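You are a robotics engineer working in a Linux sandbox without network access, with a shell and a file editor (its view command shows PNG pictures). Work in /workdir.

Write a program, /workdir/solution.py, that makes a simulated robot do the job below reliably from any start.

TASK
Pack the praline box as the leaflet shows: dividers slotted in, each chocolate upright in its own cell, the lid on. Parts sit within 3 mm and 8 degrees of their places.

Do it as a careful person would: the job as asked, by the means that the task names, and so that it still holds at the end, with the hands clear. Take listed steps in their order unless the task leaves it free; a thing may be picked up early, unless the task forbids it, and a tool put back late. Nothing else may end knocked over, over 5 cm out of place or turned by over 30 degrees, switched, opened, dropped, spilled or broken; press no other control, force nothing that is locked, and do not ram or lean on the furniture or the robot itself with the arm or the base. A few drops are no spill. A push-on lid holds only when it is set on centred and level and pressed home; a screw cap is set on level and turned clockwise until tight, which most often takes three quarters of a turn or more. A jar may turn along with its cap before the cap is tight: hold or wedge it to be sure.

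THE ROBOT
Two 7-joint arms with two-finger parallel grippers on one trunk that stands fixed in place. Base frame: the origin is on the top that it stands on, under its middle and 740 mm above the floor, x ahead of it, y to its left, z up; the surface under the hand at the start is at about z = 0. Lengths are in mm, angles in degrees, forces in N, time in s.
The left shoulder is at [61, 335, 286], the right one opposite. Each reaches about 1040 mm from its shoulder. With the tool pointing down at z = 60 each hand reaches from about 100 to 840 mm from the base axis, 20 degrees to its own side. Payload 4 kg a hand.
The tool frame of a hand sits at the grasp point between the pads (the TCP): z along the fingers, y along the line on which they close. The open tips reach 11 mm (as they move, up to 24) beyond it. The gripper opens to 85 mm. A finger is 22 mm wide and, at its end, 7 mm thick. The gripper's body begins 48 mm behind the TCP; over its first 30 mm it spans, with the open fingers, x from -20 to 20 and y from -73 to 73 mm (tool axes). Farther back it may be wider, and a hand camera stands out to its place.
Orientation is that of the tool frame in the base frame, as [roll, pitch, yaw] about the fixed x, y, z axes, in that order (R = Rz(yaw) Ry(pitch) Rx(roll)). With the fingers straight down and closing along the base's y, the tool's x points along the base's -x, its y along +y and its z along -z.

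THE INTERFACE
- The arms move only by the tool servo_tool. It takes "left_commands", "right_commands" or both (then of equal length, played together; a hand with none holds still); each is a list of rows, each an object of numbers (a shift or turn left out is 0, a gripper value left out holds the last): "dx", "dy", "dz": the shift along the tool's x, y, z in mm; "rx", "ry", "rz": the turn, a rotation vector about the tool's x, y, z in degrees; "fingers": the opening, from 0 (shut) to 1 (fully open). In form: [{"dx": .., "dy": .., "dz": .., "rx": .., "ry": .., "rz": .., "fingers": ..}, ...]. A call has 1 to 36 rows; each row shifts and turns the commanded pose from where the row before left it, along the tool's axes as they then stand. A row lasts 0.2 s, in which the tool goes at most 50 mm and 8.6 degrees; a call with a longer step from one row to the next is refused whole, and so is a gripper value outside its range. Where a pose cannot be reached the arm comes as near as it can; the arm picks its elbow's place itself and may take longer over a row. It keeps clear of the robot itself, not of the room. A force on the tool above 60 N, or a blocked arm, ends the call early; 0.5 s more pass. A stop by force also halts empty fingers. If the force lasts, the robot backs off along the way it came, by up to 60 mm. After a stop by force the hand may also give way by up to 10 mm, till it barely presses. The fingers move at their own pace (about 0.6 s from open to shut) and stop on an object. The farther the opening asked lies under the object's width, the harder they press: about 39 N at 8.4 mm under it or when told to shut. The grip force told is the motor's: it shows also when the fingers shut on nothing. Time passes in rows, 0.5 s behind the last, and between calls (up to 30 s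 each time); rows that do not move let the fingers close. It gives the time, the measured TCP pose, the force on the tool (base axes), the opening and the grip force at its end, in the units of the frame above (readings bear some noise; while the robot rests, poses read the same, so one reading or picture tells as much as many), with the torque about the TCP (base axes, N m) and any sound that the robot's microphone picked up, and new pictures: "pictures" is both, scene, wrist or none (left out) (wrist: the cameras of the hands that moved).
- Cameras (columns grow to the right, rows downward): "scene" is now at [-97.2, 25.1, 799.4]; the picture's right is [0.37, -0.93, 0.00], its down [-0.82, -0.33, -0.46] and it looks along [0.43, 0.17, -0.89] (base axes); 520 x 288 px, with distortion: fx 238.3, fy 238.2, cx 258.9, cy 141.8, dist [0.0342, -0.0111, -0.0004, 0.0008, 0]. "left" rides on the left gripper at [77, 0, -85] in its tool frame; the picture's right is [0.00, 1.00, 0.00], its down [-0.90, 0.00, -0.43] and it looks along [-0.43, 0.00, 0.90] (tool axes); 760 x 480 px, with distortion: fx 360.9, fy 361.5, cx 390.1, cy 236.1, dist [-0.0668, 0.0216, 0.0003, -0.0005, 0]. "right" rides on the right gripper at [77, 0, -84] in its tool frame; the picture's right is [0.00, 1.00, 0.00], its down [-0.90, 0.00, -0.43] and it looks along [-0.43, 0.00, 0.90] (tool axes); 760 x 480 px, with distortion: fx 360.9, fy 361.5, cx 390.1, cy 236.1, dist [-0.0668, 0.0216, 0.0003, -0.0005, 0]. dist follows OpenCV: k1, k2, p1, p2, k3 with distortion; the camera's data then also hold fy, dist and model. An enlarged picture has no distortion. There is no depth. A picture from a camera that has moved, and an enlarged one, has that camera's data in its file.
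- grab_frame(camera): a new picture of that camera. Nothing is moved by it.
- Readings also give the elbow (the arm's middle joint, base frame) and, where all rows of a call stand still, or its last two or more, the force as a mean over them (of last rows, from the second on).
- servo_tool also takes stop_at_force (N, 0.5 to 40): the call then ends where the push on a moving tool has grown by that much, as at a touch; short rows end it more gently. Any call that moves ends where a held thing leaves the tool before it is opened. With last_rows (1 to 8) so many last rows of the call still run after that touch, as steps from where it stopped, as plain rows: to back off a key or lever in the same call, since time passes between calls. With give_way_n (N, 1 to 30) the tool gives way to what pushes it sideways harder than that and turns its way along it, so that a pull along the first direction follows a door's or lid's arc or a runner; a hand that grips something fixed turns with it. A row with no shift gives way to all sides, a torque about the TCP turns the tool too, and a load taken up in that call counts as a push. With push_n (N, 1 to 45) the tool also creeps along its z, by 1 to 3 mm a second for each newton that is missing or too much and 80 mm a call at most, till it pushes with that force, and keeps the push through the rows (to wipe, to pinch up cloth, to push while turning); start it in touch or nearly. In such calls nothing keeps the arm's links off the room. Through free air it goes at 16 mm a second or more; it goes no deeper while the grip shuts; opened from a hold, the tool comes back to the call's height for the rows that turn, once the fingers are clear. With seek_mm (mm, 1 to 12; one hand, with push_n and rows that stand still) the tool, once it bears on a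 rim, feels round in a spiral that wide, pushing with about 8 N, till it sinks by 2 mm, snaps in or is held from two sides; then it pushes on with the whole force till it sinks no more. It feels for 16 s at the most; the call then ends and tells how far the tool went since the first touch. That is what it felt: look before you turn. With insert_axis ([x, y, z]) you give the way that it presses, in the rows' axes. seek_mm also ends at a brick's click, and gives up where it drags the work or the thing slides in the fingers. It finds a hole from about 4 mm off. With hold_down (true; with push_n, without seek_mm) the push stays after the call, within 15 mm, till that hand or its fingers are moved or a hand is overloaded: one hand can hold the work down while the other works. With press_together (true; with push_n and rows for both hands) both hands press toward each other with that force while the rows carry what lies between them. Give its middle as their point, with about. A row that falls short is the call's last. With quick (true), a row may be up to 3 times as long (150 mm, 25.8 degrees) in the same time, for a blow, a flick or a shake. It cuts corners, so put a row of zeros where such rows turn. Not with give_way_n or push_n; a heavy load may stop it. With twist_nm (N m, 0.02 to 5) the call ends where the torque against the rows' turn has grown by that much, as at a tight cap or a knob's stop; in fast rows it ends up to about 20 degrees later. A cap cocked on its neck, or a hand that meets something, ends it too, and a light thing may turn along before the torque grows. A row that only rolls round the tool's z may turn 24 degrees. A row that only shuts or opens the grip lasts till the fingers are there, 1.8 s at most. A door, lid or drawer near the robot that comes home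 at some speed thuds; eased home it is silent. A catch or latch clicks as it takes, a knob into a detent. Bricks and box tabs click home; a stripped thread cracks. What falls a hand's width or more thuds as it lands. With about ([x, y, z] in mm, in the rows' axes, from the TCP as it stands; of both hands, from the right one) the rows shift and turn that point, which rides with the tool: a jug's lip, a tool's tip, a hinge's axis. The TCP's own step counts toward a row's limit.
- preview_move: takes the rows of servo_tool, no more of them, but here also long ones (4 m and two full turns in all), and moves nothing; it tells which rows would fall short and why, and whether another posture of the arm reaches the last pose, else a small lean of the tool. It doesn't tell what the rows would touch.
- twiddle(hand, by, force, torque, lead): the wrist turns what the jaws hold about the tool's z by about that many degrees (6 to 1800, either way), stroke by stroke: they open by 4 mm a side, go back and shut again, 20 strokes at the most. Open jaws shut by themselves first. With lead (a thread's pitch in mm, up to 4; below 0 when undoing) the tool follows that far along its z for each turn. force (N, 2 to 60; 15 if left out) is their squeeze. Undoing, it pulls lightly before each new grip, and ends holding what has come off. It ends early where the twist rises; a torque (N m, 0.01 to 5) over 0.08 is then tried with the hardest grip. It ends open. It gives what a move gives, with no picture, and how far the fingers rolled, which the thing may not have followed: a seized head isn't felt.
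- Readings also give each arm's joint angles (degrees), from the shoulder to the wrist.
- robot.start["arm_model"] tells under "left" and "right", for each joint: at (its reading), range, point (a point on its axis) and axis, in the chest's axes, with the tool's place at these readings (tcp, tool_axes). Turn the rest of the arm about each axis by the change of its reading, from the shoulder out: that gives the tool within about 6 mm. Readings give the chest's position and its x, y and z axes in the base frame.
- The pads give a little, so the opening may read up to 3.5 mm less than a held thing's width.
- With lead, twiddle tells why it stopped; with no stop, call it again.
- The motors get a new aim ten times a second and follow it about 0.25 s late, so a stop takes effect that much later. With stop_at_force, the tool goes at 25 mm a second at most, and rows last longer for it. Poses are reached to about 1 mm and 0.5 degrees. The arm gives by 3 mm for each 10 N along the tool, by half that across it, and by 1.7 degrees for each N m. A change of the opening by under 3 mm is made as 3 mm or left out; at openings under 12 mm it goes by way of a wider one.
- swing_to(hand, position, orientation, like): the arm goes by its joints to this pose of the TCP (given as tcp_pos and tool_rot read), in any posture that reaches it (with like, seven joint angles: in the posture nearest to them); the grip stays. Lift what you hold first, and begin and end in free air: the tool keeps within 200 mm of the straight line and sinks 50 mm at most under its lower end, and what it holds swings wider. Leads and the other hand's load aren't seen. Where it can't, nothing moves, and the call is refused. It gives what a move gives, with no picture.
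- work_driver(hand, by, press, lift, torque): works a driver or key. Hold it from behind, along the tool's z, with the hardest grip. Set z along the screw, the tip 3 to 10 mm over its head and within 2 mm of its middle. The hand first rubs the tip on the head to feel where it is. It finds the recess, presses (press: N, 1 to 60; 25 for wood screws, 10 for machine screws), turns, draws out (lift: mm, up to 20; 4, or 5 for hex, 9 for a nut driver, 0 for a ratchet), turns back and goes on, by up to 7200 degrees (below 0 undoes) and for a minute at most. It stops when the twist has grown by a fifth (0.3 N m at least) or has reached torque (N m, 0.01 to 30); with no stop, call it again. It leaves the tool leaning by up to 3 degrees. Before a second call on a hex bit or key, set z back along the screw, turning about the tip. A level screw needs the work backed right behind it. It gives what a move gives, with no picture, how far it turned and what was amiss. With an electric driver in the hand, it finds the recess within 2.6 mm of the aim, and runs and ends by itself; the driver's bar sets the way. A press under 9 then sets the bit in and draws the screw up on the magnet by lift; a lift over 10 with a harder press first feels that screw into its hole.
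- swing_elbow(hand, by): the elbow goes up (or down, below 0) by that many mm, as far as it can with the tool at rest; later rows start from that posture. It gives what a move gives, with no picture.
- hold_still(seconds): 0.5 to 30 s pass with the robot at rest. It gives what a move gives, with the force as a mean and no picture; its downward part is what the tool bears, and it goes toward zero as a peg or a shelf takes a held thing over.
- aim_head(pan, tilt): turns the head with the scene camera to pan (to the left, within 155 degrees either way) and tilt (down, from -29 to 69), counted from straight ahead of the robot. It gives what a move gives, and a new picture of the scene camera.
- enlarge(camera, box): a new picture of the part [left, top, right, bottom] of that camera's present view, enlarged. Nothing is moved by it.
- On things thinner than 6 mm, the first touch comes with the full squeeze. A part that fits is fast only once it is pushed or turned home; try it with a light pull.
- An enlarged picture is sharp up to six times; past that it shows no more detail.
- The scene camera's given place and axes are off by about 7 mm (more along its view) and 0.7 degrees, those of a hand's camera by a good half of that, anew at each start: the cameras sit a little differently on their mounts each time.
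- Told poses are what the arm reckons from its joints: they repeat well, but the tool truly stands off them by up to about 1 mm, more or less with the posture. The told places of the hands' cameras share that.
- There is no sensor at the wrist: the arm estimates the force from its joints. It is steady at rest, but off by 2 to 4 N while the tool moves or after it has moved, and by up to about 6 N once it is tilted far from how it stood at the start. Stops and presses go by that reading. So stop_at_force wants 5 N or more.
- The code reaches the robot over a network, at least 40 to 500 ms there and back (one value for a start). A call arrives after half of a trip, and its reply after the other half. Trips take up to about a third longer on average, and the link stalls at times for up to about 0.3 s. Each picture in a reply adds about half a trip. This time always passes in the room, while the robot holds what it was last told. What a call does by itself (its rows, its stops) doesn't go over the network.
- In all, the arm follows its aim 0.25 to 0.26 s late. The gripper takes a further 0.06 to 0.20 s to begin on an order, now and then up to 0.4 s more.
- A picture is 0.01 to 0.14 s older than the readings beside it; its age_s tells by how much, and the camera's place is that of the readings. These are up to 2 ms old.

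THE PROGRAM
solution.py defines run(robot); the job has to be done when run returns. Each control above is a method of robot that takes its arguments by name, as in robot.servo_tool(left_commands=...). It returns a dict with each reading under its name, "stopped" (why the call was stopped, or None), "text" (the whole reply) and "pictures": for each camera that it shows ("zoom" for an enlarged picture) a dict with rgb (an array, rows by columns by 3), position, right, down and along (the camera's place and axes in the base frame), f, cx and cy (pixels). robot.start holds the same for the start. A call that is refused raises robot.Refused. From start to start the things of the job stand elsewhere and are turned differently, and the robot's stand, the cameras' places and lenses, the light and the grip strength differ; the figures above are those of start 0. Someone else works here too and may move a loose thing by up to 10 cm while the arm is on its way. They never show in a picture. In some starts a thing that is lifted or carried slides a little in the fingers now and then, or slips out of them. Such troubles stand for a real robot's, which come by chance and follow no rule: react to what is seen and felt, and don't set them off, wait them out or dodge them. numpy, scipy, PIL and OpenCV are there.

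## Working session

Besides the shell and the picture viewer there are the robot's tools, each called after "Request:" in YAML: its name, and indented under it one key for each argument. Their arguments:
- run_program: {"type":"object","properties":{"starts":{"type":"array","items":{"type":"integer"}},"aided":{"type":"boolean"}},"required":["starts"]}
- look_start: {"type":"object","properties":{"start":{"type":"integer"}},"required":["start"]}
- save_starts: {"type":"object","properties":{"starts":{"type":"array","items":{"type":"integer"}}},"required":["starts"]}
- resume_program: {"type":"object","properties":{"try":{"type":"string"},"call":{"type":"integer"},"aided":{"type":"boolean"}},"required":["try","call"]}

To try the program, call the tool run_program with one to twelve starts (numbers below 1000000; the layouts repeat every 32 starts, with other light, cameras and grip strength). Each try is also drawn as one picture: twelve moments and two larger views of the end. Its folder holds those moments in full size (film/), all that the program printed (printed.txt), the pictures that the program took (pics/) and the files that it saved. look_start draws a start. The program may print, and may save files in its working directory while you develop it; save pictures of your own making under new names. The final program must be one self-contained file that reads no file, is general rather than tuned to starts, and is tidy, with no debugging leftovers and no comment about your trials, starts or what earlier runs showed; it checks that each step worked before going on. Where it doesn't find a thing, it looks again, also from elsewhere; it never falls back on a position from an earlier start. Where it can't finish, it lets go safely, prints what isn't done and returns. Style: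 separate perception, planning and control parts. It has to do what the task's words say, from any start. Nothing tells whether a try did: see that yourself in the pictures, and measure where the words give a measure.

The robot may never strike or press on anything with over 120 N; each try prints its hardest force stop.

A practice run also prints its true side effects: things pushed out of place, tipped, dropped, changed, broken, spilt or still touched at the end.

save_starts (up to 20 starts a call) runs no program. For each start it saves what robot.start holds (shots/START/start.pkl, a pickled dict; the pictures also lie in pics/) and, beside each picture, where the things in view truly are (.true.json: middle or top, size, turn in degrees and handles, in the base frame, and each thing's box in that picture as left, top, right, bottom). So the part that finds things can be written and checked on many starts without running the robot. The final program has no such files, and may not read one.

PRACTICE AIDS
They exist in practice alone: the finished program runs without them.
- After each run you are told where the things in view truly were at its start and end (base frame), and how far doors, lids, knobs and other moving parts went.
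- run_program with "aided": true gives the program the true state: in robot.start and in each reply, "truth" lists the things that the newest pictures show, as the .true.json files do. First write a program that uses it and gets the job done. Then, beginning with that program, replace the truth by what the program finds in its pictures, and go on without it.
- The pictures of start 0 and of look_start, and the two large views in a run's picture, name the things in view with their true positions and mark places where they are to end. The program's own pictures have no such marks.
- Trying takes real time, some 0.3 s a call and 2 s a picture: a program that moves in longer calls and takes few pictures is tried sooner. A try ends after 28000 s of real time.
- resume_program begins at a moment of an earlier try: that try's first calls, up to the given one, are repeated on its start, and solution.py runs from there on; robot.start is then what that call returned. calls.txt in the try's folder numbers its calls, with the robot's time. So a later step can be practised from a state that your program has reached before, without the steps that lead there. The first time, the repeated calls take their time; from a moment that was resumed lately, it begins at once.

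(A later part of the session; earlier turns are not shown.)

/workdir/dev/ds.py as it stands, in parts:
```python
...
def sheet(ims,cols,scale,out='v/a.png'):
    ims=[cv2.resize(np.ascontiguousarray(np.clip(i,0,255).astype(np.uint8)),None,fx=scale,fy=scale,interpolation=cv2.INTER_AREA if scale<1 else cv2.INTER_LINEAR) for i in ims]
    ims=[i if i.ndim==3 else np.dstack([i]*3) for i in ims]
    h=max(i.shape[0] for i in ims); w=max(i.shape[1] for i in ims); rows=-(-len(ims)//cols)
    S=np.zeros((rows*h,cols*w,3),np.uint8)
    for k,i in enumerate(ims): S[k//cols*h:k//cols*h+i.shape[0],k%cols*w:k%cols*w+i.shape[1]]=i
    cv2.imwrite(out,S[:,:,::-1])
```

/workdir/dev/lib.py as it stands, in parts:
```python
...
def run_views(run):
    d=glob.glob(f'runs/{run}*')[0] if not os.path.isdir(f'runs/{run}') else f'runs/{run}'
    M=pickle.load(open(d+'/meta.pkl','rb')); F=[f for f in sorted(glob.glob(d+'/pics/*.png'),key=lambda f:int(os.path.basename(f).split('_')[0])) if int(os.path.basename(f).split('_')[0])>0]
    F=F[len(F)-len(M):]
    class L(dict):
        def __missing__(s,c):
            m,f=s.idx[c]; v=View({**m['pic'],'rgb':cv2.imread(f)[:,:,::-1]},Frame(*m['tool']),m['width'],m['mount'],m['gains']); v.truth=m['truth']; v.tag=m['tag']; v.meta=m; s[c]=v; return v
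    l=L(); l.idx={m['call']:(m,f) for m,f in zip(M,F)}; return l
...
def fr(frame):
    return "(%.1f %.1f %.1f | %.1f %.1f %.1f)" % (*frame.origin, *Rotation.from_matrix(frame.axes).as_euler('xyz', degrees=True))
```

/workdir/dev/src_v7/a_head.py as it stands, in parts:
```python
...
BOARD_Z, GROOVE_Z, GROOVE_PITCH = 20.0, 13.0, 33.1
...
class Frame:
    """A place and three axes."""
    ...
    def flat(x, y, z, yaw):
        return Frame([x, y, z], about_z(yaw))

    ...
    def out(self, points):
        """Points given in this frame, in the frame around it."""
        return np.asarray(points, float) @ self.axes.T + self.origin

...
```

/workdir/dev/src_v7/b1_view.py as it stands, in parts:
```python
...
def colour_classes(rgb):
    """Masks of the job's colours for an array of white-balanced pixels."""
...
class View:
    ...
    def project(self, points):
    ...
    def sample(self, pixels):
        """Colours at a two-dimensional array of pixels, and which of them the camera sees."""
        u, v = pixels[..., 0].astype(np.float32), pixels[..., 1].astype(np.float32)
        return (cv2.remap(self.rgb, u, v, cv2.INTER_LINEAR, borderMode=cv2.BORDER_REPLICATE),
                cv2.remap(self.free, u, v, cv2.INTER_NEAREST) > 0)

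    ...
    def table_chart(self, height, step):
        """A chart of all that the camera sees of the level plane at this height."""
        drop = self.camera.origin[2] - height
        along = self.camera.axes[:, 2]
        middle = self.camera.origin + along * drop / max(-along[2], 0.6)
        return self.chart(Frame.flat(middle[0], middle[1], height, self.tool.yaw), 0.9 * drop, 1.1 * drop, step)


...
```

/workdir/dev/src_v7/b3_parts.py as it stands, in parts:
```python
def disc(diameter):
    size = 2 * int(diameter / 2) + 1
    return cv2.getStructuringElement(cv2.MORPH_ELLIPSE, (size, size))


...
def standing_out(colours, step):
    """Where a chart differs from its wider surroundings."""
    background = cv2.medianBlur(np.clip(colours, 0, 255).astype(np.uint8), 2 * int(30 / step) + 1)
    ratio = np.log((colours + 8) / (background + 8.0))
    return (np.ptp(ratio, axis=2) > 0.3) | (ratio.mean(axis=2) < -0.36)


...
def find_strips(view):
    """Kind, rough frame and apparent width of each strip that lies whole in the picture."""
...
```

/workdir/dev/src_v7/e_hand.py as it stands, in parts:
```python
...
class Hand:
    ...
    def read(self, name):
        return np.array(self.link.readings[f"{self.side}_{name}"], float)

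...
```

```bash
cd /workdir && cat > dev/t58.py <<'EOF'
exec(open('dev/lib.py').read())
V=run_views('074_start233')
ims=[]
for c in V.idx:
    v=V[c]; t=[t for t in v.truth if 'short' in t['name'] and t['centre'][2]<25]
    if not t: continue
    f=Frame.flat(*t[0]['centre'],t[0]['yaw']); sight=v.camera.origin-f.origin
    if sight[2]/np.linalg.norm(sight)<0.7 or not v.sample(v.project(f.out([[x,0,9] for x in (-75,0,75)]))[None])[1].all(): continue
    step=1.0
    points, colours, seen = v.table_chart(BOARD_Z + 6, step)
    classes = colour_classes(colours)
    marked = (standing_out(colours, step) | classes["gold"]) & seen & ~classes["teal"]
    i,j=np.unravel_index(np.argmin(np.linalg.norm(points-f.origin,axis=2)),seen.shape)
    crop=lambda a: np.pad(a,[(110,110),(110,110)]+[(0,0)]*(a.ndim-2))[i:i+220,j:j+220]
    ims+=[crop(colours),crop(np.dstack([marked*255.,classes['brown']*255.,cv2.morphologyEx(marked.astype(np.uint8), cv2.MORPH_CLOSE, disc(9))*255.]))]
    print(c,v.camera.origin.round(),[(k,fr(g)) for k,g,w in find_strips(v)])
sheet(ims[:12],6,1.0,'v/a.png')
EOF
python3 dev/t58.py; grep -n "def neighbours" -A22 src/*.py | cut -d- -f3- | cut -c1-160
```

```text
10 [ 389. -189.  433.] []
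13 [ 391. -189.  433.] []
16 [ 221. -190.  433.] []
25 [389. 189. 431.] []
28 [219. 190. 434.] []
38 [300.  90. 303.] []
41 [430.  89. 303.] []
68 [301. -89. 302.] []
70 [430. -88. 303.] []
src/b5_stray.py:173:def neighbours(strip, others):
    """Of roughly known strips, those in the grooves beside a well measured one, placed by the grooves' pitch."""
    grooves = {}
    for kind, other in others:
        along, aside, _ = strip.into(other.origin)
        if abs(along) < 20 and abs(wrap(aside, GROOVE_PITCH)) < 11 and abs(wrap(other.yaw - strip.yaw, 180)) < 6:
            grooves[round(aside / GROOVE_PITCH)] = kind
    return [(kind, strip.nudged([0, count * GROOVE_PITCH, 0, 0, 0, 0])) for count, kind in grooves.items() if count]
```

```bash
cd /workdir && md5sum solution.py dev/final_v*.py && ls src dev runs | head -150 && wc -l src/*.py
```

```text
f784eb91d54260e431769939eeb466c6  solution.py
90c71ee17d39e46b3799c89da9d54a44  dev/final_v1.py
82153b3216f084e735eec14f79bba72e  dev/final_v2.py
a72175f34d575917f3314099175e5d9a  dev/final_v3.py
f784eb91d54260e431769939eeb466c6  dev/final_v4.py
dev:
base.py
cal.pkl
cells.pkl
dbg.py
ds.py
e1.py
e2.py
e3.py
e4.py
e5.py
e6.py
e7.py
e8.py
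ed.py
falls.py
final_v1.py
final_v2.py
final_v3.py
final_v4.py
fix4l.npy
lay.pkl
leafs.py
lib.py
mkres.py
res_state.py
show.sh
slides.py
src_v1
src_v2
src_v3
src_v4
src_v5
src_v6
src_v7
sum.py
t1.py
t10.py
t11.py
t12.py
t13.py
t2.py
t20.py
t21.py
t22.py
t23.py
t24.py
t3.py
t30.py
t31.py
t32.py
t33.py
t34.py
t35.py
t36.py
t37.py
t38.py
t39.py
t4.py
t40.py
t41.py
t42.py
t43.py
t44.py
t45.py
t46.py
t47.py
t48.py
t49.py
t5.py
t50.py
t51.py
t52.py
t53.py
t54.py
t55.py
t56.py
t57.py
t58.py
t6.py
t7.py
t8.py
t9.py
vis.py
x10.py
x11.py
x12.py
x13.py
x14.py
x15.py
x16.py
x17.py
x18.py
x19.py
x20.py
x21.py
x22.py
x23.py
x24.py
x25.py
x26.py
x9.py

runs:
002_start1
004_start4
005_start4
006_start4
007_start4
008_start18
009_start18
010_start4
011_start18
012_start4
013_start1
013_start16
013_start2
013_start25
013_start27
013_start9
014_start1
014_start18
014_start7
015_start1
015_start18
015_start2
015_start7
016_start10
016_start11
016_start13
016_start14
016_start15
016_start16
016_start3
016_start5
016_start6
016_start8
017_start15
018_start15
019_start15
020_start15
021_start38
021_start39
021_start40
021_start41
021_start42
021_start43
021_start44
021_start45
021_start46
   155 src/a_head.py
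   169 src/b1_view.py
    48 src/b2_box.py
   290 src/b3_parts.py
    57 src/b4_sight.py
   180 src/b5_stray.py
   113 src/c_arm.py
   300 src/d_plan.py
   220 src/e_hand.py
   618 src/f_pack.py
  2150 total
```

```bash
cd /workdir && cat src/f_pack.py
```

```text
class Packer:
    """Does the job step by step, with one hand over the table at a time."""

    def __init__(self, robot):
        DBG.begin(robot.start)  # DBG
        self.link = Link(robot)
        self.hands = {side: Hand(self.link, side, robot.start) for side in ("right", "left")}
        self.working = "right"
        self.calibrated = set()
        self.box = None
        self.sightings = Sightings()
        self.standing = []
        self.seated = []
        self.trail, self.next_trail = [], []
        self.filled = set()
        self.flaws = []
        self.lid_taken = False

    # Getting about

    def park(self, hand):
        hand.travel(parking_pose(hand.model), cruise=150)

    def use(self, side):
        """Give the table to one hand; the other keeps out of its way."""
        if self.working != side:
            self.park(self.hands[self.working])
        self.working = side
        return self.hands[side]

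    def go(self, hand, pose, **options):
        if not hand.travel(pose, **options):
            raise Setback("the hand could not get there")

    def get_ready(self):
        """Bring both arms into the planned posture, learn their grips' strength and find the box."""
        for hand in self.hands.values():
            hand.move(hand.aim.raised(max(0.0, 380 - hand.aim.origin[2])), opening=FULL_OPENING)
        waiting = list(self.hands.values())
        for _ in range(2):
            waiting = [hand for hand in waiting if not hand.swing(parking_pose(hand.model))]
        for hand in waiting:
            self.park(hand)
        for hand in self.hands.values():
            hand.gauge_grip()
        DBG.say("squeeze", *[hand.full_squeeze for hand in self.hands.values()])  # DBG
        self.find_box_anew()

    # Looking for things

    def set_box(self, box):
        if self.box is not None:
            box = Frame.flat(*box.origin, self.box.yaw + wrap(box.yaw - self.box.yaw, 180))
        else:
            for hand in self.hands.values():
                hand.model.keep_out = leaflet_keep_out(box)
        self.box = box

    def take_stock(self, view):
        box = find_box(view, 3 if self.box is None else 4)
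        if box is not None and (self.box is None or box.gap(self.box)[0] > 8):
            self.set_box(box)
        self.sightings.update(view, self.box)

    def search(self, enough):
        """Look over the table, from high up and then from closer, till enough is known."""
        sides = sorted(self.hands, key=lambda side: side != self.working)
        for low in (False, True):
            for side in sides:
                for pose in lookouts(self.hands[side].model, low):
                    hand = self.use(side)
                    if hand.travel(pose, cruise=150, opening=FULL_OPENING):
                        self.take_stock(hand.look())
                    if enough():
                        return True
            sides.reverse()
        return False

    def calibrate(self, side):
        hand = self.use(side)
        for _ in range(3):
            views = []
            for pose in calibration_poses(hand.model, self.box):
                if hand.model.strain(pose) < 1 and hand.travel(pose, cruise=100, opening=FULL_OPENING):
                    views.append(hand.look())
            box = next(filter(None, map(find_box, reversed(views))), None)
            if box is None:
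                self.find_box_anew()
                continue
            mount, box, support = calibrate_mount(views, box)
            self.set_box(box)
            DBG.say("calib", side, len(views), mount, fr(box), support)  # DBG
            if support > 0.6 and len(views) >= 4:
                hand.mount = mount
                self.calibrated.add(side)
                return
        raise Setback("the camera could not be set by the box")

    def find_box_anew(self):
        old = self.box
        if not self.search(lambda: self.box is not old):
            raise Setback("the box is not to be seen")

    def overview(self, hand, place):
        """Take stock of what lies round a place from high over it."""
        point = place.origin * [1, 1, 0]
        azimuth = bearing(point - hand.model.shoulder)
        pose = easiest_view(hand.model, point, 360, [azimuth + yaw for yaw in (0, 45, -45, 90, -90)])
        if hand.travel(pose, cruise=150, opening=FULL_OPENING if hand.hold is None else None):
            self.take_stock(hand.look())

    def locate(self, kind):
        if not self.sightings.of(kind) and not self.search(lambda: self.sightings.of(kind)):
            raise Missing("it is not to be seen")
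        return self.sightings.of(kind)

    def track_box(self, view, both_ways=True):
        """Take the box's place from this picture; true if it shows the box about where it was."""
        box, better, worse = fit_box(view, self.box)
        DBG.say("  box", fr(self.box.inverse() @ box), better, worse, DBG.true("praline box", box))  # DBG
        if (worse if both_ways else better) < 0.5:
            return False
        self.set_box(box)
        return True

    def over_box(self, hand, place, cruise=80.0, both_ways=True):
        """Go to a tool pose given in the box's frame, following the box if it has moved; gives the view from there."""
        for _ in range(4):
            expected = self.box
            self.go(hand, self.box @ place, cruise=cruise)
            view = hand.look()
            if not self.track_box(view, both_ways):
                self.overview(hand, self.box)
            elif self.box.gap(expected)[0] < 5:
                return view
        raise Setback("the box is not where it was")

    def face_box(self, hand, pose):
        """Measure the box with the hand turned as in this pose of the box's frame."""
        middle = np.array([0, 0, RIM_Z])
        poses = [viewing_pose(middle, distance, pose.yaw, lean) for distance in (190, 230) for lean in (pose.lean, 0, 12)]
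        return self.over_box(hand, min(poses, key=lambda view: max(hand.model.strain(self.box @ view), 0.5)))

    def side_costs(self):
        return {side: 0.0 if side == self.working else 0.12 for side in self.hands}

    @property
    def models(self):
        return {side: hand.model for side, hand in self.hands.items()}

    def obstacles(self, kind, part):
        """What stands in the fingers' way to a part; a fallen gold strip may itself have been sighted as foil."""
        ignored = [*STRIP_LENGTH, "foil"] if kind == "long" else STRIP_LENGTH
        loose = [(name, frame) for name, frame, _ in self.sightings.parts if name not in ignored and frame.gap(part)[0] > 16]
        return Obstacles(self.box, loose + [(name, frame) for name, frame in self.fixed_strips() if frame is not part])

    def fixed_strips(self):
        """Kind and frame of the strips in the board's grooves and in the box's slots."""
        return self.standing + [(kind, self.box @ seat) for kind, seat in self.seated]

    def plan(self, kind, grips, goals):
        """The cheapest transfer of a part of this kind; stripes come to lie askew only where nothing else will do."""
        def hindrance(part, pose):
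            if kind not in PROFILES:
                return 0.0
            return min(self.obstacles(kind, part).cost(pose, JAWS[kind]), 3.0) + 0.04 * (kind == STRIPED) * askew[part]

        askew = {part: abs(wrap(part.yaw - seen.yaw, 180)) for seen in self.locate(kind)
                 for part in turns([seen], PRALINE_TURN if kind in PROFILES else 180)}
        transfer = plan_transfer(self.models, self.side_costs(), list(askew), grips, goals, self.box, hindrance)
        if transfer is None:
            raise Setback("no arm reaches it")
        return transfer

    def ready(self, side):
        if side not in self.calibrated:
            self.calibrate(side)
        return self.use(side)

    def look_round(self, point, eyes):
        """Views of a point from these offsets, as far as the better placed hand gets there."""
        def easiest(hand, eye):
            return min(((cost + hand.model.strain(pose) + 0.001 * hand.aim.gap(pose)[1], pose)
                        for pose, cost in views_of(point, eye)), key=lambda option: option[0])

        hand = self.ready(min(self.hands, key=lambda side: 6 * self.side_costs()[side]
                              + sum(min(easiest(self.hands[side], eye)[0], 2.0) for eye in eyes)))
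        views = []
        for eye in eyes:
            pose = easiest(hand, eye)[1]
            if hand.model.strain(pose) < 1 and hand.travel(pose, opening=FULL_OPENING):
                views.append(hand.look())
        return views

    def choose(self, options):
        """Of tool poses in the box's frame with their costs, the easiest, and the hand for it."""
        cost, side, pose = min(((cost + 3 * side_cost + effort(self.hands[side].model, self.box @ pose), side, pose)
                                for side, side_cost in self.side_costs().items() for pose, cost in options),
                               key=lambda option: option[0])
        if not np.isfinite(cost):
            raise Setback("no arm reaches it")
        return self.ready(side), pose

    def approach(self, kind, grips, goals):
        """Bring a hand over a part of this kind and see it from there; gives the hand and the transfer."""
        for _ in range(4):
            transfer = self.plan(kind, grips, goals)
            if transfer.side not in self.calibrated:
                self.calibrate(transfer.side)
                continue
            hand = self.use(transfer.side)
            DBG.say("plan", kind, transfer.side, transfer.cost, transfer.grip.tips, transfer.part.yaw, transfer.grip.lean, transfer.goal.yaw)  # DBG
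            if kind != "lid" or np.linalg.norm(self.box.into(transfer.part.origin)) > 190:
                self.face_box(hand, transfer.goal @ transfer.grip)
            self.go(hand, (transfer.part @ transfer.grip).raised(55), opening=FULL_OPENING)
            view = hand.look()
            part = refit(view, transfer.part, kind)
            self.sightings.forget(transfer.part)
            if part is not None:
                DBG.say("  part", fr(part), DBG.true(kind, part))  # DBG
                transfer.part = part
                if kind in STRIP_LENGTH:
                    seen = [(name, frame) for name in STRIP_LENGTH for frame in self.sightings.of(name)]
                    self.standing = neighbours(part, seen + self.standing)
                    DBG.say("  standing", len(seen), *[fr(frame) for _, frame in self.standing])  # DBG
                return hand, transfer
            DBG.say("  NOT THERE", fr(transfer.part), DBG.true(kind, transfer.part))  # DBG
            self.overview(hand, transfer.part)
        raise Missing("it is never where it was seen")

    def hover(self, hand, pose, opening):
        """Go to a safe height over a pose that may be tilted, with the fingers set for it."""
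        hand.fingers(opening)
        above = pose.shifted(45 * way_out(pose))
        self.go(hand, above.raised(max(10.0, 95 - above.tips[2])), cruise=110)

    def reach_down(self, hand, pose, opening, slack, ease):
        """Bring the open fingers down to this pose; from a touch within the slack they ease off a little."""
        way = way_out(pose)
        if not hand.follow([pose.shifted(45 * way), pose.shifted(25 * way)], step=10, opening=opening):
            raise Setback("the hand could not get down to it")
        if hand.feel(pose, 8.0, step=4.0):
            DBG.say("  touch", fr(pose.inverse() @ hand.pose), hand.read("ft_force"))  # DBG
            if hand.pose.gap(pose)[0] > slack:
                hand.model.missed.append(pose)
                raise Hindered(pose.tips)
            hand.move(hand.pose.shifted(ease * way))

    def close_on(self, hand, kind, transfer):
        wide, least = JAWS[kind]
        self.reach_down(hand, transfer.part @ transfer.grip, wide, 4.0, 0.7)
        tight = hand.opening_for(PRALINE_WIDTH, PRALINE_SQUEEZE) if kind in PROFILES else 0
        hand.grip(transfer.part, tight, least, load_spheres(kind))
        DBG.say("  grip", hand.width, hand.read("grasp_force"), fr(transfer.part.inverse() @ hand.pose), hand.read("ft_force"))  # DBG
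        return hand, transfer.goal

    def take(self, kind, grips, goals):
        """Close a hand on a part of this kind, in a way that suits one of the goals; gives the hand and that goal."""
        hand, transfer = self.approach(kind, grips, goals)
        return self.close_on(hand, kind, transfer)

    def put_back(self, hand):
        """Set the held part down where it was taken, or else on what lies under it."""
        if hand.travel(hand.source.raised(20), cruise=100):
            hand.feel(hand.source.raised(-2))
        else:
            hand.feel(hand.aim.raised(-hand.aim.tips[2]))

    # The dividers

    def see_held_strip(self, hand, view, kind, with_ends):
        strip = fit_held_strip(view, hand.part, kind)
        if strip is not None and with_ends:
            strip = fit_held_ends(view, strip, kind)
        if strip is not None:
            DBG.say("  held", fr(hand.part.inverse() @ strip), 0, hand.width, DBG.true(kind, strip))  # DBG
            hand.hold = view.tool.inverse() @ strip

    def slide_strip(self, slide):
        DBG.say("plan slide", slide.side, slide.cost, fr(slide.pose), slide.shift)  # DBG
        hand = self.ready(slide.side)
        self.hover(hand, slide.pose, 0.0)
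        hand.move(slide.pose.raised(18), step=9)
        if hand.feel(slide.pose.raised(-7), 6.0):
            DBG.say("  touch", hand.pose.origin - slide.pose.origin, hand.read("ft_force"))  # DBG
            hand.move(hand.pose.raised(-1.5))
            DBG.say("  press", hand.pose.origin - slide.pose.origin, hand.read("ft_force"))  # DBG
            hand.feel(hand.aim.shifted(slide.shift), 15.0, step=4.0)
            DBG.say("  slid", hand.pose.origin - slide.pose.origin, hand.read("ft_force"))  # DBG
        hand.rise(hand.aim.tips[2] + 25, step=8)
        self.trail.append(hand.aim.tips)

    def take_stray(self, kind, strip, slots):
        """Pick up a strip that has got out of place, by its faces if it stands on edge."""
        obstacles = self.obstacles(kind, strip)
        slide = plan_slide(self.models, self.side_costs(), strip, kind, obstacles)
        if slide is not None:
            self.slide_strip(slide)
            raise Setback("it lay hemmed in and had to be slid clear")
        transfer = plan_transfer(self.models, self.side_costs(), turns([strip]), strip_grips(kind), slots, self.box,
                                 lambda part, pose: obstacles.cost(pose, JAWS[kind]))
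        if transfer is None:
            return self.hand_over(kind, strip, slots, obstacles)
        DBG.say("plan stray", transfer.side, transfer.cost, transfer.grip.tips, transfer.grip.lean)  # DBG
        hand = self.ready(transfer.side)
        self.hover(hand, transfer.part @ transfer.grip, JAWS[kind][0])
        return self.close_on(hand, kind, transfer)
< truncated lines 308-325 >
...e fingers cannot take it")
        give, take = plan.give, plan.take
        DBG.say("plan handover", give.side, give.cost, give.grip.tips, take.cost, take.grip.tips, take.grip.lean, fr(plan.meeting))  # DBG
        taker, giver = self.ready(take.side), self.ready(give.side)
        pose = (give.part @ give.grip).nudged([0, 0, 4, 0, 0, 0])
        self.hover(giver, pose, EDGE_JAWS[0])
        self.reach_down(giver, pose, EDGE_JAWS[0], 7.0, -0.3)
        giver.grip(give.part, giver.opening_for(STRIP_HEIGHT, EDGE_SQUEEZE), EDGE_JAWS[1], load_spheres(kind))
        DBG.say("  edge grip", giver.width, giver.read("grasp_force"), fr(give.part.inverse() @ Frame(giver.pose.tips)), giver.read("ft_force"))  # DBG
        giver.rise(giver.aim.tips[2] + 25, step=6)
        self.trail[-1:-1] = [plan.meeting.origin, (plan.meeting.origin + give.part.origin) / 2]
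        self.go(giver, giver.carrying(plan.meeting), cruise=130)
        pose = giver.part @ take.grip
        self.go(taker, pose.nudged([0, 0, -60, 0, 0, 0]), cruise=200, opening=FULL_OPENING)
        strip = fit_held_strip(taker.look(), giver.part, kind) or giver.part
        DBG.say("  meeting", fr(giver.part.inverse() @ strip), DBG.true(kind, strip), fr(strip.nudged([0, 0, 9, 0, 0, 0])))  # DBG
        pose = strip @ take.grip
        taker.move(pose.nudged([0, 0, -25, 0, 0, 0]), step=8, opening=JAWS[kind][0])
        if taker.feel(pose, 8.0, step=4.0):
            raise Setback("the fingers met something")
        taker.grip(strip, 0, JAWS[kind][1], load_spheres(kind))
        DBG.say("  taken", taker.width, taker.read("ft_force"), giver.read("ft_force"))  # DBG
        taker.source = taker.carrying(self.box @ take.goal.raised(RIM_Z - FLOOR_Z))
        giver.release(EDGE_JAWS[0])
        giver.back_off(60)
        return self.use(take.side), take.goal

    def take_strip(self, kind, slots):
        """Take a strip that has gone astray along the trail, or else one from the board."""
        while self.trail:
            place = self.trail[-1] * [1, 1, 0] + 25 * UP
            known = self.fixed_strips() + (ribbons(self.locate("lid")[0]) if kind == "long" else [])
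            strips = find_strips_anyhow(self.look_round(place, eyes_all_round()), place, kind, known)
            self.standing += [(kind, strip) for strip in strips if in_groove(strip)]
            strays = [strip for strip in strips if not in_groove(strip)]
            DBG.say("strays", place, *map(fr, strips), *[DBG.true(kind, strip) for strip in strays])  # DBG
            if strays:
                self.sightings.forget(strays[0], 20)
                return self.take_stray_or_twin(kind, strays[0], slots)
            self.trail.pop()
        try:
            return self.take(kind, strip_grips(kind), slots)
        except Missing:
            self.trail = [self.box.origin] + [strip.origin for strip in self.sightings.of(kind)]
            raise

    def is_seated(self, kind, seat):
        middle = (self.box @ seat).out(STRIP_HEIGHT * UP)
        views = self.look_round(middle, [(self.box @ seat).axes @ [0, side * 105, 185] for side in (1, -1)])
        for view in views:
            self.track_box(view)
        DBG.say("END", kind, DBG.true(kind, self.box @ seat), DBG.true("praline box", self.box))  # DBG
        return strip_lift(views, self.box @ seat, kind) < 2.8

    def place_strip(self, kind, sign):
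        """Put a strip into its slots; after a setback the trail tells where it may have got to."""
        seat = slot_frame(kind, sign)
        if not (self.trail and self.is_seated(kind, seat)):
            hand, slot = self.take_strip(kind, turns([seat]))
            self.trail = [hand.source.tips, self.box.origin]
            try:
                self.insert_strip(hand, kind, slot)
            except Slipped:
                self.trail.append(hand.aim.tips)
                raise
            if not self.is_seated(kind, seat):
                raise Setback("it does not sit in its slots")
        self.seated.append((kind, seat))
        self.trail, self.next_trail = self.next_trail, []

    def insert_strip(self, hand, kind, slot):
        hand.move(hand.aim.raised(14), step=7)
        if abs(hand.part.axes[2, 2]) < 0.99:
            hand.rise(130)
        inward = -np.sign(slot.axes[:, 1] @ slot.origin)

        def tool(*place):
            return hand.carrying(self.box @ slot @ strip_over(kind, *place))
  # DBG
        def report(tag):  # DBG
            e = (self.box @ slot).inverse() @ hand.part  # DBG
            a = np.radians(e.yaw) * 72  # DBG
            DBG.say(f"  {tag} along {e.origin[0]:.2f} lat {e.origin[1] + a:.2f} {e.origin[1] - a:.2f} z {e.origin[2] + FLOOR_Z:.1f} pitch {e.lean:.2f}", hand.read("ft_force"))  # DBG

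        view = self.over_box(hand, hand.carrying(slot @ strip_over(kind, -12, 10 * inward, 64)), 85, False)
        self.see_held_strip(hand, view, kind, True)
        hand.move(tool(-3, 0, 54, 4), step=8)
        hand.follow([tool(-3, 0, 45, 4), tool(0.9, 0, 45, 4), tool(0.7, 0, 44.8, 2), tool(0.5, 0, 44.5, 0)], step=3)
        view = hand.look()
        self.track_box(view, False)
        self.see_held_strip(hand, view, kind, False)
        report("in")  # DBG
        for near, far in ((0, 0), (1, 1), (-1, -1), (1, -1), (-1, 1), (2, 2), (-2, -2)):
            def shifted(height):
                change = [0, (near + far) / 2, 0, 0, 0, np.degrees((near - far) / STRIP_LENGTH[kind])]
                return hand.carrying(self.box @ slot.nudged(change).raised(height - FLOOR_Z))

            hand.move(shifted(min(hand.part.origin[2] + 3, 43)), step=3)
            hand.feel(shifted(FLOOR_Z - 1.5), 6.0)
            report("down")  # DBG
            if hand.part.origin[2] < FLOOR_Z + 2:
                break
        hand.release(14)
        hand.rise(75)

    # The pralines

    def see_cell(self, cell):
        """The frame of the cell's praline in the cell's own."""
        kind, middle = CELLS[cell], cell_frame(cell)
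        for eye in ([0, 0, 200], [0, 0, 165]):
            hand, pose = self.choose(views_of(middle.origin, np.array(eye, float)))
            view = self.over_box(hand, pose)
            view.expose_for((self.box @ middle).raised(15))
            praline, support = fit_praline(view, self.box @ middle, kind, 9.0, shaded=True)
            DBG.say("CELL", kind, cell, ((self.box @ middle).inverse() @ praline).origin[:2], ((self.box @ middle).inverse() @ praline).yaw, support, praline_kind(view, praline), hand.side, pose.yaw, pose.lean, DBG.cell(kind, cell))  # DBG
            if praline_kind(view, praline) == kind or support > 0.7:
                return (self.box @ middle).inverse() @ praline
        if is_bare(view, self.box @ middle):
            self.filled.discard(cell)
        raise Setback("it does not stand in its cell")

    def fill_cell(self, cell):
        if cell not in self.filled:
            self.place_praline(cell)
        return self.see_cell(cell)

    def place_praline(self, cell):
        if CELLS[cell] == STRIPED:
            hand, goal = self.take(STRIPED, praline_grips(DIAGONALS), turns([cell_frame(cell)]))
        else:
            hand, goal = self.take(CELLS[cell], praline_grips(), cell_goals(cell))
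        self.over_box(hand, hand.carrying(goal.raised(42)), 72, False)
        DBG.say("  over", hand.width, hand.read("grasp_force"), fr(hand.part), DBG.true(CELLS[cell], hand.part))  # DBG
        pose = hand.carrying(self.box @ goal)
        hand.feel(pose.raised(LINER_Z + 0.9 + corner_drop(pose.lean) - pose.tips[2]), 6.0, step=3.0)
        DBG.say("  down", fr((self.box @ goal).inverse() @ hand.part), hand.width, hand.read("ft_force"))  # DBG
        hand.release(hand.width + 4.5)
        self.filled.add(cell)
        hand.rise(62, step=8)

    def pinch(self, cell, yaw, shift, twist):
        """Slide a praline along one diagonal of its cell by closing the fingers lightly on its cap, and turn it."""
        hand, pose = self.choose([(pose.shifted(shift), cost) for pose, cost in pinches(cell, yaw)])
        self.face_box(hand, pose)
        hand.fingers(30)
        self.over_box(hand, pose.raised(28), 70, False)
        hand.move((self.box @ pose).raised(10), step=9)
        hand.feel(self.box @ pose, 6.0)
        hand.fingers(14)
        DBG.say("  pinch", hand.side, shift[:2], fr(self.box.inverse() @ hand.pose), hand.width, hand.read("grasp_force"), hand.read("ft_force"))  # DBG
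        if twist:
            hand.twist(twist)
        hand.fingers(23 if twist else 28)
        hand.rise(62, step=8)

    def centre_praline(self, cell):
        """Pinch a praline toward the middle of its cell, aiming off by what the last pinch left; set its stripes."""
        error, shifts = self.fill_cell(cell), {}
        for limit in (1.5, 1.7, 1.9, 2.1, 2.3):
            twist = np.clip(-0.55 * error.yaw, -12, 12) if abs(error.yaw) > 3.7 + limit else 0.0
            if np.linalg.norm(error.origin) < limit and not twist:
                break
            for yaw in DIAGONALS:
                way = about_z(yaw)[:, 1]
                if abs(error.origin @ way) > 0.9 or twist:
                    shifts[yaw] = np.clip(shifts[yaw] - 0.8 * error.origin @ way, -2, 2) if yaw in shifts else 0.0
                    self.pinch(cell, yaw, shifts[yaw] * way, twist)
            error = self.see_cell(cell)
        if np.linalg.norm(error.origin) > 2.7:
            raise Setback("it stays off the middle of its cell")
        if abs(error.yaw) > 7:
            self.flaws.append(f"the turn of a {CELLS[cell]} praline")

    # The lid

    def see_held_lid(self, hand):
        """Measure the lid in the fingers; gives the view of what lies beside it."""
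        view = hand.look()
        lid, support = fit_held_lid(view, hand.part)
        DBG.say("  held", fr(hand.part.inverse() @ lid), support, fr(lid), DBG.true("lid", lid))  # DBG
        if support < 0.3:
            raise Setback("it is not in the fingers as it was taken")
        hand.hold = view.tool.inverse() @ lid
        view.hide(lid_corners(lid))
        return view

    def lid_is_on(self):
        seat = self.box @ Frame([0, 0, LID_SEAT_Z])
        for view in self.look_round(seat.out(LID_HEIGHT * UP), [190 * UP]):
            lid, support = fit_loose_lid(view, seat)
            error = seat.inverse() @ lid
            DBG.say("END lid", fr(error), support, DBG.true("lid", self.box), DBG.true("praline box", self.box))  # DBG
            if support > 0.55 and np.linalg.norm(error.origin) < 4.5 and lid.gap(seat)[1] < 2.5:
                return True
        return False

    def move_lid_from(self, place):
        """Set the lid back a little if it has got too near to a place where the fingers have to go."""
        for lid in self.sightings.of("lid")[:1]:
            shift = lid_shift(lid, place)
            if shift is not None:
                DBG.say("plan lid shift", shift)  # DBG
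                hand, _ = self.take("lid", lid_grips(), turns([self.box.inverse() @ lid.shifted(shift)]))
                goal = hand.aim.shifted(shift)
                hand.follow([hand.aim.raised(6), goal.raised(6)], step=4)
                hand.feel(goal.raised(-2))
                self.sightings.parts.append(("lid", hand.part, 0.0))
                hand.release(JAWS["lid"][0])
                hand.rise(100)

    def put_on_lid(self):
        if self.lid_taken and self.lid_is_on():
            return
        hand, seat = self.take("lid", lid_grips(), turns([Frame([0, 0, LID_SEAT_Z])]))
        self.lid_taken = True

        def tool(aside, back, height):
            return hand.carrying(self.box @ seat.nudged([aside, -back, height - LID_SEAT_Z, 0, 0, 0]))

        for aside in (35, -35):
            self.go(hand, tool(aside, 15, RIM_Z + 16), cruise=100 if aside > 0 else 0)
            self.track_box(self.see_held_lid(hand), False)
        hand.move(tool(0, 0, RIM_Z + 10), step=15)
        self.see_held_lid(hand)
        hand.feel(tool(0, 0, LID_SEAT_Z - 2), 8.0)
        DBG.say("  down", fr(self.box.inverse() @ hand.part), hand.read("ft_force"))  # DBG
        self.see_held_lid(hand)
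        if hand.part.origin[2] > RIM_Z - 6:
            raise Setback("it rests on the rim")
        hand.release(36)
        hand.rise(120)
        if not self.lid_is_on():
            raise Setback("it does not sit on the box")

    # The job

    def let_go(self):
        """Set down what the hands hold, and draw them back."""
        for hand in sorted(self.hands.values(), key=lambda hand: hand.side == self.working):
            with suppress(Setback):
                if hand.side != self.working and hand.aim.gap(parking_pose(hand.model))[0] > 20:
                    hand.back_off(60)
                    self.park(hand)
                if hand.hold is not None:
                    self.put_back(hand)
            if hand.side == self.working:
                hand.release(max(hand.width + 5, 14))
                hand.rise(100)

    def recover(self, trouble):
        """Free the hands, see how things lie now, and make room where that was lacking."""
        self.let_go()
        hand = self.hands[self.working]
        self.overview(hand, hand.aim)
        DBG.dump()  # DBG
        if isinstance(trouble, Hindered):
            self.move_lid_from(trouble.place)
        for _, strip in self.standing:
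            self.move_lid_from(strip.origin)

    def attempt(self, name, step, *arguments):
        """Do a step, with fresh tries after setbacks; true if it worked."""
        for _ in range(14):
            try:
                step(*arguments)
                return True
            except TROUBLES as trouble:
                print(f"{name}: {trouble}")
                DBG.say("SETBACK", name, trouble)  # DBG
                with suppress(*TROUBLES):
                    self.recover(trouble)
        return False

    def pack(self):
        """Do the job as far as it goes; gives what is not done."""
        if not self.attempt("box", self.get_ready):
            return ["the dividers", "the pralines", "the lid"]
        for kind in STRIP_LENGTH:
            if not all(self.attempt(f"{kind} divider", self.place_strip, kind, sign) for sign in (1, -1)):
                return [f"{4 - len(self.seated)} of the dividers", "the pralines", "the lid"]
        placed = [cell for cell, kind in CELLS.items() if self.attempt(f"{kind} praline", self.fill_cell, cell)]
        centred = [cell for cell in placed if self.attempt(f"{CELLS[cell]} praline", self.centre_praline, cell)]
        missing = [f"a {kind} praline" for cell, kind in CELLS.items() if cell not in centred]
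        closed = not missing and self.attempt("lid", self.put_on_lid)
        return self.flaws + missing + ([] if closed else ["the lid"])


def run(robot):
    packer = Packer(robot)
    undone = packer.pack()
    with suppress(Setback):
        packer.park(packer.hands[packer.working])
    print("Not done: " + ", ".join(undone) + "." if undone else "The box is packed.")
```

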